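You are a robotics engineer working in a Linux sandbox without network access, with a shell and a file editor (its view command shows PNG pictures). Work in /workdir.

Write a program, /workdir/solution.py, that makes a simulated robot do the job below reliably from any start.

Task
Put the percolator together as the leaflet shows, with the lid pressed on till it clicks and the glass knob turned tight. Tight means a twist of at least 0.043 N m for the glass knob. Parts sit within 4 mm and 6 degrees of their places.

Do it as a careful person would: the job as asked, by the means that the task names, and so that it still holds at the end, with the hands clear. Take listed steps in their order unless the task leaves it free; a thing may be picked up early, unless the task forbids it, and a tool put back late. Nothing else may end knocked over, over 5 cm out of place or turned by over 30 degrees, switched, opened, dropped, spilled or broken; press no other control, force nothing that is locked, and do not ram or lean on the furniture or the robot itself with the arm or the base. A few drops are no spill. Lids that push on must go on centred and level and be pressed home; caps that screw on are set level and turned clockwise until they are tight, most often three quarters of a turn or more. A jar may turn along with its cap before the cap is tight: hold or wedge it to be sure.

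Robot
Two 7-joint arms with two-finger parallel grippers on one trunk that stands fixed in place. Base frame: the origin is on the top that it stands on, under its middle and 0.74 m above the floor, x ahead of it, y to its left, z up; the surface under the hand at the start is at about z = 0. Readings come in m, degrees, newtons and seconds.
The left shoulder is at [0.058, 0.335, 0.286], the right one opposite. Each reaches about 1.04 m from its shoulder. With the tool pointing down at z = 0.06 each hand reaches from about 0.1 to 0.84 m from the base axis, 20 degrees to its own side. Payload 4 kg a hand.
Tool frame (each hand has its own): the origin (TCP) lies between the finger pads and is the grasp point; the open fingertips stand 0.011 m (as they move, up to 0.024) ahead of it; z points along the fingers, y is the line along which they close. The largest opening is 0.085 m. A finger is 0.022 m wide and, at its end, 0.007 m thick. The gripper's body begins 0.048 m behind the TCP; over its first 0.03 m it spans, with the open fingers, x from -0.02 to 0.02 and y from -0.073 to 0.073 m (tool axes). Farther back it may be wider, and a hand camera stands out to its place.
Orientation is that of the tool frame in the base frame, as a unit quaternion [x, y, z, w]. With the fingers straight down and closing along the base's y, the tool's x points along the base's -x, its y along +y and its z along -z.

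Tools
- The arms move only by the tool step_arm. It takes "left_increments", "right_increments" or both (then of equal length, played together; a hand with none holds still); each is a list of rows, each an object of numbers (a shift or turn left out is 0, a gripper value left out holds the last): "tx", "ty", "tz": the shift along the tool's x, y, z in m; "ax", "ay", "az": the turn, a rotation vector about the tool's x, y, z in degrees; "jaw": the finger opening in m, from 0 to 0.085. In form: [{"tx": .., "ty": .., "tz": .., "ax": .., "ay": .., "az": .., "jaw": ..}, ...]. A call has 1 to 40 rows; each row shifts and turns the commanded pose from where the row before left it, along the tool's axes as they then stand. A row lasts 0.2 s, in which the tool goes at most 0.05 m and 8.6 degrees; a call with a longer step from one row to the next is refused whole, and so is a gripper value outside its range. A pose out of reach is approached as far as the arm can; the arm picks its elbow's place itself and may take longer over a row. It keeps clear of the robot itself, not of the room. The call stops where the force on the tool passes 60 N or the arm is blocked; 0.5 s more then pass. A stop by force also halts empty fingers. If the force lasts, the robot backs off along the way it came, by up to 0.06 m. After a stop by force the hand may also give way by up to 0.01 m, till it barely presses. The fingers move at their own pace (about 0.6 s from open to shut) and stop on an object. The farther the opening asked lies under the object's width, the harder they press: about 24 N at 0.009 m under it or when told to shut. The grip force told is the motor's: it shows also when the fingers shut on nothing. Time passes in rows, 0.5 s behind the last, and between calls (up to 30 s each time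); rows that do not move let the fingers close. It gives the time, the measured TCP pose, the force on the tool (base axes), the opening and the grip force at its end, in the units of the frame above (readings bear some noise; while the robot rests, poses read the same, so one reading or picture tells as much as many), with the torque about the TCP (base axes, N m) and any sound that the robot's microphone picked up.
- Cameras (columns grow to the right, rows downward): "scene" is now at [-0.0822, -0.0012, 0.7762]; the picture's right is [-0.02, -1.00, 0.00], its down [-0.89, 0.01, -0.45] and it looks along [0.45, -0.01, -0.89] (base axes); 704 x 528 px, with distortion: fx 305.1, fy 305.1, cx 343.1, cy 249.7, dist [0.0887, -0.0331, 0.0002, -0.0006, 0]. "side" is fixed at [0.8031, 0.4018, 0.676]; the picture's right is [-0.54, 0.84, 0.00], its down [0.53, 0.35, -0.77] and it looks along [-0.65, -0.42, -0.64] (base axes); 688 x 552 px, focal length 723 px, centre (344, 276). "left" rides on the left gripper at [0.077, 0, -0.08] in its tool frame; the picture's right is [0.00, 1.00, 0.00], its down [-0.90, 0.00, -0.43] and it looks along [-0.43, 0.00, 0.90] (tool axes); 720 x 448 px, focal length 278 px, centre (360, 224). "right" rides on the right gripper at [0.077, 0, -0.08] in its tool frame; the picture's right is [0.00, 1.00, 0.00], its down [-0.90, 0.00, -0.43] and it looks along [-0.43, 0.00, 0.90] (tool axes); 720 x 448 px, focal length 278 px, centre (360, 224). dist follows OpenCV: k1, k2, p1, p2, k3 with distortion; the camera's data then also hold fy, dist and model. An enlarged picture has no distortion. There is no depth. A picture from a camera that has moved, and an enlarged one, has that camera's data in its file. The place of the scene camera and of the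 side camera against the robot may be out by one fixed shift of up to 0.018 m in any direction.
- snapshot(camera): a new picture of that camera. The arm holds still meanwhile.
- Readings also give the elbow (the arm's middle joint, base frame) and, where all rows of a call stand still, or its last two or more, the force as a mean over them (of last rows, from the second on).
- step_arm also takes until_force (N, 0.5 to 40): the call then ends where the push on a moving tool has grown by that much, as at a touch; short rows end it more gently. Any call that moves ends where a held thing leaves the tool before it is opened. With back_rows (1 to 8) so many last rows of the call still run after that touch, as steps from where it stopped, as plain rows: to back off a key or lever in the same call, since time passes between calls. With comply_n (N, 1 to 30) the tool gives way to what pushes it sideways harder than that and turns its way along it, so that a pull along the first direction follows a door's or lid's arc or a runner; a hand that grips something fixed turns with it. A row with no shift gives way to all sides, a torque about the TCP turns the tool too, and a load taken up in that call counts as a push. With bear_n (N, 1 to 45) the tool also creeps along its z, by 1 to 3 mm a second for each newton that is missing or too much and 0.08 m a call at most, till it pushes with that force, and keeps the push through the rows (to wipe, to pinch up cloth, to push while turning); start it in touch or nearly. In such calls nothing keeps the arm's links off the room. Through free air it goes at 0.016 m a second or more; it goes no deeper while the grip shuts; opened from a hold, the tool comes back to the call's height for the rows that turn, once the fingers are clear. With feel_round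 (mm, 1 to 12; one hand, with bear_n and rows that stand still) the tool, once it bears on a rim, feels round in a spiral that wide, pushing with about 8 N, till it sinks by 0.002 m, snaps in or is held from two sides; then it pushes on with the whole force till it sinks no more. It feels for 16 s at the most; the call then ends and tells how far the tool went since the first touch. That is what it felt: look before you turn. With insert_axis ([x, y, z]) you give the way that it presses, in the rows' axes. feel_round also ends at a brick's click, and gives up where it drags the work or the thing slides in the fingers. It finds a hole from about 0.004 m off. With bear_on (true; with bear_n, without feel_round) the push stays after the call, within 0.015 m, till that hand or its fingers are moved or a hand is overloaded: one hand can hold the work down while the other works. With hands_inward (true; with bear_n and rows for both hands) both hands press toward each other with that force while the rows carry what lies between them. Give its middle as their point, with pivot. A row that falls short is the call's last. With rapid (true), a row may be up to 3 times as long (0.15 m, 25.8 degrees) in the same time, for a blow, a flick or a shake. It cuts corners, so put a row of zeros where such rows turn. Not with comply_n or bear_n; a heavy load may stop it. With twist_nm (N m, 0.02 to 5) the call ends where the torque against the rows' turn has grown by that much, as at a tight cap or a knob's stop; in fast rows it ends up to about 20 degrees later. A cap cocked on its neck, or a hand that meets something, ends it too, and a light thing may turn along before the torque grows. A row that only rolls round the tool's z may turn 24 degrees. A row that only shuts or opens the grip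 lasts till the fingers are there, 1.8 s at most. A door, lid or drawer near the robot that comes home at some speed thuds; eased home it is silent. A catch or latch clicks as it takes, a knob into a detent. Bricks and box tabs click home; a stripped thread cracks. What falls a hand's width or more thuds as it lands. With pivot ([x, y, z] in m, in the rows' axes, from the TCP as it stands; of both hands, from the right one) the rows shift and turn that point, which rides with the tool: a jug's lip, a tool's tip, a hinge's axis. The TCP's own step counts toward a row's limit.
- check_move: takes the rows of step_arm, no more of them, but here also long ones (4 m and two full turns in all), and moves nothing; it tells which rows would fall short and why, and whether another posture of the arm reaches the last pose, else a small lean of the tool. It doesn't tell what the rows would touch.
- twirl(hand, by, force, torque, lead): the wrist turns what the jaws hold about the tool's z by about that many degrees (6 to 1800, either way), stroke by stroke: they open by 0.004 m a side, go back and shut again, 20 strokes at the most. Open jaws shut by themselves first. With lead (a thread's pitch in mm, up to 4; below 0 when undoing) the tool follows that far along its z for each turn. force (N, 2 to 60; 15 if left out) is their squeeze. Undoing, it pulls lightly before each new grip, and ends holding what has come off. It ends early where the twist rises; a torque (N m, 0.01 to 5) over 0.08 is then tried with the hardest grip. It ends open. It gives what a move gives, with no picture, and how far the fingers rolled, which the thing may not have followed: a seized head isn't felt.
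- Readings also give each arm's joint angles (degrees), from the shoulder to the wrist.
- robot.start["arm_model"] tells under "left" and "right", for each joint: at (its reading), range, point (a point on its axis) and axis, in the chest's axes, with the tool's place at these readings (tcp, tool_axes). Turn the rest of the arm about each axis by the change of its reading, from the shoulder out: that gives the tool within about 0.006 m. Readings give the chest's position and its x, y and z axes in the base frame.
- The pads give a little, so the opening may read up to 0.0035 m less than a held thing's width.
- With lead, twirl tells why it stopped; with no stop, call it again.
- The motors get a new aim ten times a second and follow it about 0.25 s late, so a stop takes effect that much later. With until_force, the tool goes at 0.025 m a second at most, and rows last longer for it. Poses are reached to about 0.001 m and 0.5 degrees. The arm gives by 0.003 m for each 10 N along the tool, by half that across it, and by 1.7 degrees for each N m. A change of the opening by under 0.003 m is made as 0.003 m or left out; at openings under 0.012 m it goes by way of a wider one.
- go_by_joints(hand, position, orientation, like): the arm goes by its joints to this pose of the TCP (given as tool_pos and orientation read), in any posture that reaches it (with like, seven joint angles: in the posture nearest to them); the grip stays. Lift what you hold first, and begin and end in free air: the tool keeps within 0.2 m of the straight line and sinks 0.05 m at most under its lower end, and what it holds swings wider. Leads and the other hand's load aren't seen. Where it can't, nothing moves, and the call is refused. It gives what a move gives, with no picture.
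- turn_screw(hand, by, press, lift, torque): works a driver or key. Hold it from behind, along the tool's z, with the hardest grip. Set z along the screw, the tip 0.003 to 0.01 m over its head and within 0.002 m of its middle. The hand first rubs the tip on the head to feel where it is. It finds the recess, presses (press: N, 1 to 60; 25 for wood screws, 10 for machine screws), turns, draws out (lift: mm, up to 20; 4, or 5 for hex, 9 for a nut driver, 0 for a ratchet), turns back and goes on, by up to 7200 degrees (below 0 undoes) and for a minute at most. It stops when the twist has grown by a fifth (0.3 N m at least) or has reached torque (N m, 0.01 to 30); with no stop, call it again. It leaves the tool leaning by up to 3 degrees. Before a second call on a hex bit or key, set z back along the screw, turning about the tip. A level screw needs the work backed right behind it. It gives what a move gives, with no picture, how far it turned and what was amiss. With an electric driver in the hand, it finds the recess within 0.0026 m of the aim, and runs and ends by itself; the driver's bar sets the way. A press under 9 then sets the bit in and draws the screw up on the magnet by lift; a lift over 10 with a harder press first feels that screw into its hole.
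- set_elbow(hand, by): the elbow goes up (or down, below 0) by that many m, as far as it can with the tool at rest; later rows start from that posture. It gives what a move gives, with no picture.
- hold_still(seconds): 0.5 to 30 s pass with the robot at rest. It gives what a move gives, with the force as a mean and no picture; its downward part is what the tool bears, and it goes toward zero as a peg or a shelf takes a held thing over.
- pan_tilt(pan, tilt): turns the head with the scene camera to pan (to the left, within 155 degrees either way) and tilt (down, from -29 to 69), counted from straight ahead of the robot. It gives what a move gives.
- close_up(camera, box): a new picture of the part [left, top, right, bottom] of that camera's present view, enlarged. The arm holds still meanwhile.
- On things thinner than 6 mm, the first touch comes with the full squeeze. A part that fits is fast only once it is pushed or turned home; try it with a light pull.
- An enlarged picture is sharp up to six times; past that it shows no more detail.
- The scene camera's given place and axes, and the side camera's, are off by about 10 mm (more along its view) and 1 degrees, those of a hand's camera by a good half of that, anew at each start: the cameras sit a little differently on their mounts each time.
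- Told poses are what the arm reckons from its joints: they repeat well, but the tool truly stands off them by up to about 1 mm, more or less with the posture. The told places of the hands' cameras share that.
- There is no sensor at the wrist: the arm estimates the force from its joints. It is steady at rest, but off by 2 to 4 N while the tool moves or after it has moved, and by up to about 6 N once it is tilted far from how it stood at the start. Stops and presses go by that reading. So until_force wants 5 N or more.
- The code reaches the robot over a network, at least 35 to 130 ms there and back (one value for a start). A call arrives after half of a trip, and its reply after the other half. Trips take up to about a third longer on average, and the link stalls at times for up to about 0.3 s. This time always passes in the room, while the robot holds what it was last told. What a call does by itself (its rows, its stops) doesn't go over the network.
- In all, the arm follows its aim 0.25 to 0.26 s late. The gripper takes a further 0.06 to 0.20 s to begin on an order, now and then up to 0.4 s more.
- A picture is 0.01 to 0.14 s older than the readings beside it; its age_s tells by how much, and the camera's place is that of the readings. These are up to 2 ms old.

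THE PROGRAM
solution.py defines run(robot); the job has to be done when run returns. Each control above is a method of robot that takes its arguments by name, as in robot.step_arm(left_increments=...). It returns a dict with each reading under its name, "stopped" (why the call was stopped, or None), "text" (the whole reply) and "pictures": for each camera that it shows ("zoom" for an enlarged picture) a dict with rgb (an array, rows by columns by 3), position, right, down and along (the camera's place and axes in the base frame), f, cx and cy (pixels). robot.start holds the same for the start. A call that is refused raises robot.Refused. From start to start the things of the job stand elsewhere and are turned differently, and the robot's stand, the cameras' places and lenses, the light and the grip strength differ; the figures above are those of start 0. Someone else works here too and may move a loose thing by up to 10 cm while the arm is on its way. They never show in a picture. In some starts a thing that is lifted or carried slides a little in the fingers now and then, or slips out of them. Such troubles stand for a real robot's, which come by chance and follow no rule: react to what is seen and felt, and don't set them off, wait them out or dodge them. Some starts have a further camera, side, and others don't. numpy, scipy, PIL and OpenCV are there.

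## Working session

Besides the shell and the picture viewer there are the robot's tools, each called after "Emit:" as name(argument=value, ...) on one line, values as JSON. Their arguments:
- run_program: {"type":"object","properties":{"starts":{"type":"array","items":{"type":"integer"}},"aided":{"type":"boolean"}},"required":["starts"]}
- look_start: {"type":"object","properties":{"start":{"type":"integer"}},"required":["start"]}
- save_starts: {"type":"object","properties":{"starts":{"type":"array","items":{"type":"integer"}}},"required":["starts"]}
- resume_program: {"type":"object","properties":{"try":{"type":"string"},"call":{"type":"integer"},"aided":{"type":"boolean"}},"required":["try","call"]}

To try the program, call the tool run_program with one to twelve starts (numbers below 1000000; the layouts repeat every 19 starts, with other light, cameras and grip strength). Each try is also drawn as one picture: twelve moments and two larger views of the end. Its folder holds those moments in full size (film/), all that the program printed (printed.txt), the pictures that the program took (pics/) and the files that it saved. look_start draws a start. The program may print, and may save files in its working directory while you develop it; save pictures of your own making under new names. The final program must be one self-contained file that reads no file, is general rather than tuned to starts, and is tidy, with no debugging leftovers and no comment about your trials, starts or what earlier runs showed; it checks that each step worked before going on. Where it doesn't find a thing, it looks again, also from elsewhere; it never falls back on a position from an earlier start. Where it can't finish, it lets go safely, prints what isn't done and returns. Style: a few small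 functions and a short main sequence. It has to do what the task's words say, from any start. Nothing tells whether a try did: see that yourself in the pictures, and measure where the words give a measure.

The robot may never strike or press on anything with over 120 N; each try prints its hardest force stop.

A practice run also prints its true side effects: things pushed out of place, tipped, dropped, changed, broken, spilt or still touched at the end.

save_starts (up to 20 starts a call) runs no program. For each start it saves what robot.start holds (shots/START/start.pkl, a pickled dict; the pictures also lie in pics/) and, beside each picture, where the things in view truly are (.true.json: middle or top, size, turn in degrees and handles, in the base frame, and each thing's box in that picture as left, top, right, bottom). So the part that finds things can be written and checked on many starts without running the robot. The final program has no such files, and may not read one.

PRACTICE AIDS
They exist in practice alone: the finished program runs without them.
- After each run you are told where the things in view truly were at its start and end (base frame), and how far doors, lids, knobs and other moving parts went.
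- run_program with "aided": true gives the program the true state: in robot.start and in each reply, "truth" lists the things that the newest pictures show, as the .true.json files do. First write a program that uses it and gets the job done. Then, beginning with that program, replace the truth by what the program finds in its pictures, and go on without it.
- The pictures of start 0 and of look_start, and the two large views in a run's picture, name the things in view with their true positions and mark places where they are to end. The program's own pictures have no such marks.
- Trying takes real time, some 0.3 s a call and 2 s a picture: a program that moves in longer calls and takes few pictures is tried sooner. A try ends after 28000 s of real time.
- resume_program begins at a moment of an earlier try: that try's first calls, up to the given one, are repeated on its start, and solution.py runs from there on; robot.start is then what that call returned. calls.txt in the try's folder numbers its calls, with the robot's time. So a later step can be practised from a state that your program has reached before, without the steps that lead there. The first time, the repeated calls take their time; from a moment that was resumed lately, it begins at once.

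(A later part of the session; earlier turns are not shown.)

Emit:
run_program(starts=[216,217,218], aided=false)

```text
start 216: the program ran to its end; ended at 561 s after 370 calls; force stops 0; side effects: none; picture: runs/034_start216/film.png
truly, at the start (base frame, m): percolator pot middle [0.352, -0.01, 0.065], turned -97.0 degrees; pump stem middle [0.373, 0.307, 0.079], turned -90.0 degrees; basket spring middle [0.361, 0.246, 0.017], turned 167.0 degrees; coffee basket middle [0.296, 0.159, 0.033], turned -18.0 degrees; filter disc middle [0.256, 0.308, 0.016], turned -90.0 degrees; spreader plate middle [0.371, -0.186, 0.015], turned -4.0 degrees; percolator lid middle [0.201, -0.152, 0.019], turned 91.0 degrees; glass knob middle [0.215, -0.317, 0.024], turned -166.0 degrees; percolator leaflet middle [0.587, 0.062, 0.133], turned -100.0 degrees; percolator parts board middle [0.311, 0.247, 0.01], turned -90.0 degrees; percolator lid board middle [0.31, -0.275, 0.004], turned -90.0 degrees
truly, at the end (base frame, m): percolator pot middle [0.348, -0.012, 0.065], turned -114.0 degrees; pump stem middle [0.355, 0.003, 0.075], turned -165.0 degrees; basket spring middle [0.354, 0.003, 0.057], turned 48.0 degrees; coffee basket middle [0.355, 0.003, 0.091], turned -101.0 degrees; filter disc middle [0.355, 0.003, 0.078], turned 170.0 degrees; spreader plate middle [0.355, 0.003, 0.123], turned 15.0 degrees; percolator lid middle [0.355, 0.004, 0.135], turned 93.0 degrees; glass knob middle [0.355, 0.004, 0.157], turned -123.0 degrees; water bottle middle [0.15, 0.71, 0.167], turned 90.0 degrees; percolator lid board middle [0.31, -0.275, 0.004], turned -90.0 degrees; percolator parts board middle [0.311, 0.247, 0.01], turned -90.0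 degrees
The percolator is together.

start 217: the program ran to its end; ended at 533 s after 365 calls; force stops 0; side effects: none; picture: runs/034_start217/film.png
truly, at the start (base frame, m): percolator pot middle [0.305, -0.03, 0.065], turned -166.0 degrees; pump stem middle [0.41, 0.235, 0.079], turned 137.0 degrees; basket spring middle [0.418, 0.158, 0.017], turned -102.0 degrees; coffee basket middle [0.281, 0.145, 0.033], turned 94.0 degrees; filter disc middle [0.271, 0.31, 0.016], turned -96.0 degrees; spreader plate middle [0.263, -0.186, 0.015], turned -7.0 degrees; percolator lid middle [0.438, -0.37, 0.02], turned 93.0 degrees; glass knob middle [0.296, -0.326, 0.024], turned 99.0 degrees; percolator leaflet middle [0.621, 0.014, 0.133], turned -90.0 degrees; percolator parts board middle [0.32, 0.243, 0.01], turned -96.0 degrees; percolator lid board middle [0.32, -0.275, 0.004], turned -79.0 degrees
truly, at the end (base frame, m): percolator pot middle [0.303, -0.022, 0.065], turned 178.0 degrees; pump stem middle [0.32, -0.024, 0.075], turned 71.0 degrees; basket spring middle [0.32, -0.023, 0.057], turned -88.0 degrees; coffee basket middle [0.321, -0.024, 0.091], turned 114.0 degrees; filter disc middle [0.321, -0.024, 0.078], turned -107.0 degrees; spreader plate middle [0.321, -0.024, 0.123], turned 8.0 degrees; percolator lid middle [0.32, -0.023, 0.135], turned 122.0 degrees; glass knob middle [0.32, -0.023, 0.157], turned 142.0 degrees; percolator lid board middle [0.32, -0.275, 0.004], turned -79.0 degrees; percolator parts board middle [0.32, 0.243, 0.01], turned -96.0 degrees
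The percolator is together.

start 218: the program ran to its end; ended at 558 s after 372 calls; force stops 0; side effects: none; picture: runs/034_start218/film.png
truly, at the start (base frame, m): percolator pot middle [0.343, -0.025, 0.065], turned 81.0 degrees; pump stem middle [0.374, 0.269, 0.079], turned 127.0 degrees; basket spring middle [0.305, 0.125, 0.017], turned -16.0 degrees; coffee basket middle [0.224, 0.17, 0.033], turned -135.0 degrees; filter disc middle [0.223, 0.302, 0.016], turned 148.0 degrees; spreader plate middle [0.31, -0.21, 0.015], turned -9.0 degrees; percolator lid middle [0.143, -0.166, 0.019], turned 147.0 degrees; glass knob middle [0.176, -0.314, 0.024], turned 114.0 degrees; percolator leaflet middle [0.559, -0.012, 0.133], turned -92.0 degrees; percolator lid board middle [0.257, -0.281, 0.004], turned -92.0 degrees; percolator parts board middle [0.263, 0.251, 0.01], turned -93.0 degrees
truly, at the end (base frame, m): percolator pot middle [0.351, -0.031, 0.065], turned 64.0 degrees; pump stem middle [0.345, -0.047, 0.075], turned 53.0 degrees; basket spring middle [0.345, -0.047, 0.057], turned -102.0 degrees; coffee basket middle [0.345, -0.047, 0.091], turned -168.0 degrees; filter disc middle [0.345, -0.047, 0.078], turned 103.0 degrees; spreader plate middle [0.345, -0.047, 0.123], turned 2.0 degrees; percolator lid middle [0.343, -0.047, 0.135], turned 155.0 degrees; glass knob middle [0.343, -0.047, 0.157], turned 7.0 degrees; lid middle [0.1, 0.71, 0.27], turned 90.0 degrees; percolator lid board middle [0.257, -0.281, 0.004], turned -92.0 degrees; water bottle middle [0.1, 0.71, 0.167], turned 90.0 degrees; percolator parts board middle [0.263, 0.251, 0.01], turned -93.0 degrees
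The percolator is together.
```

```bash
cd /workdir && for d in runs/03[234]_start*; do cmp -s solution.py $d/solution.py && s=same || s=DIFFERENT; echo "$(basename $d) $s: $(tr '\n' ';' < $d/printed.txt)"; done
```

```text
032_start200 same: The percolator is together.;
032_start201 same: The percolator is together.;
032_start202 same: the stem left the fingers;The percolator is together.;
032_start203 same: The percolator is together.;
032_start204 same: The percolator is together.;
032_start205 same: The percolator is together.;
032_start206 same: The percolator is together.;
032_start207 same: The percolator is together.;
033_start208 same: the lid left the fingers;The percolator is together.;
033_start209 same: the filter left the fingers;The percolator is together.;
033_start210 same: the basket left the fingers;the spreader has moved;the spreader left the fingers;The percolator is together.;
033_start211 same: The percolator is together.;
033_start212 same: The percolator is together.;
033_start213 same: the basket has moved;The percolator is together.;
033_start214 same: The percolator is together.;
033_start215 same: the fingers missed the spring;The percolator is together.;
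034_start216 same: The percolator is together.;
034_start217 same: The percolator is together.;
034_start218 same: The percolator is together.;
```

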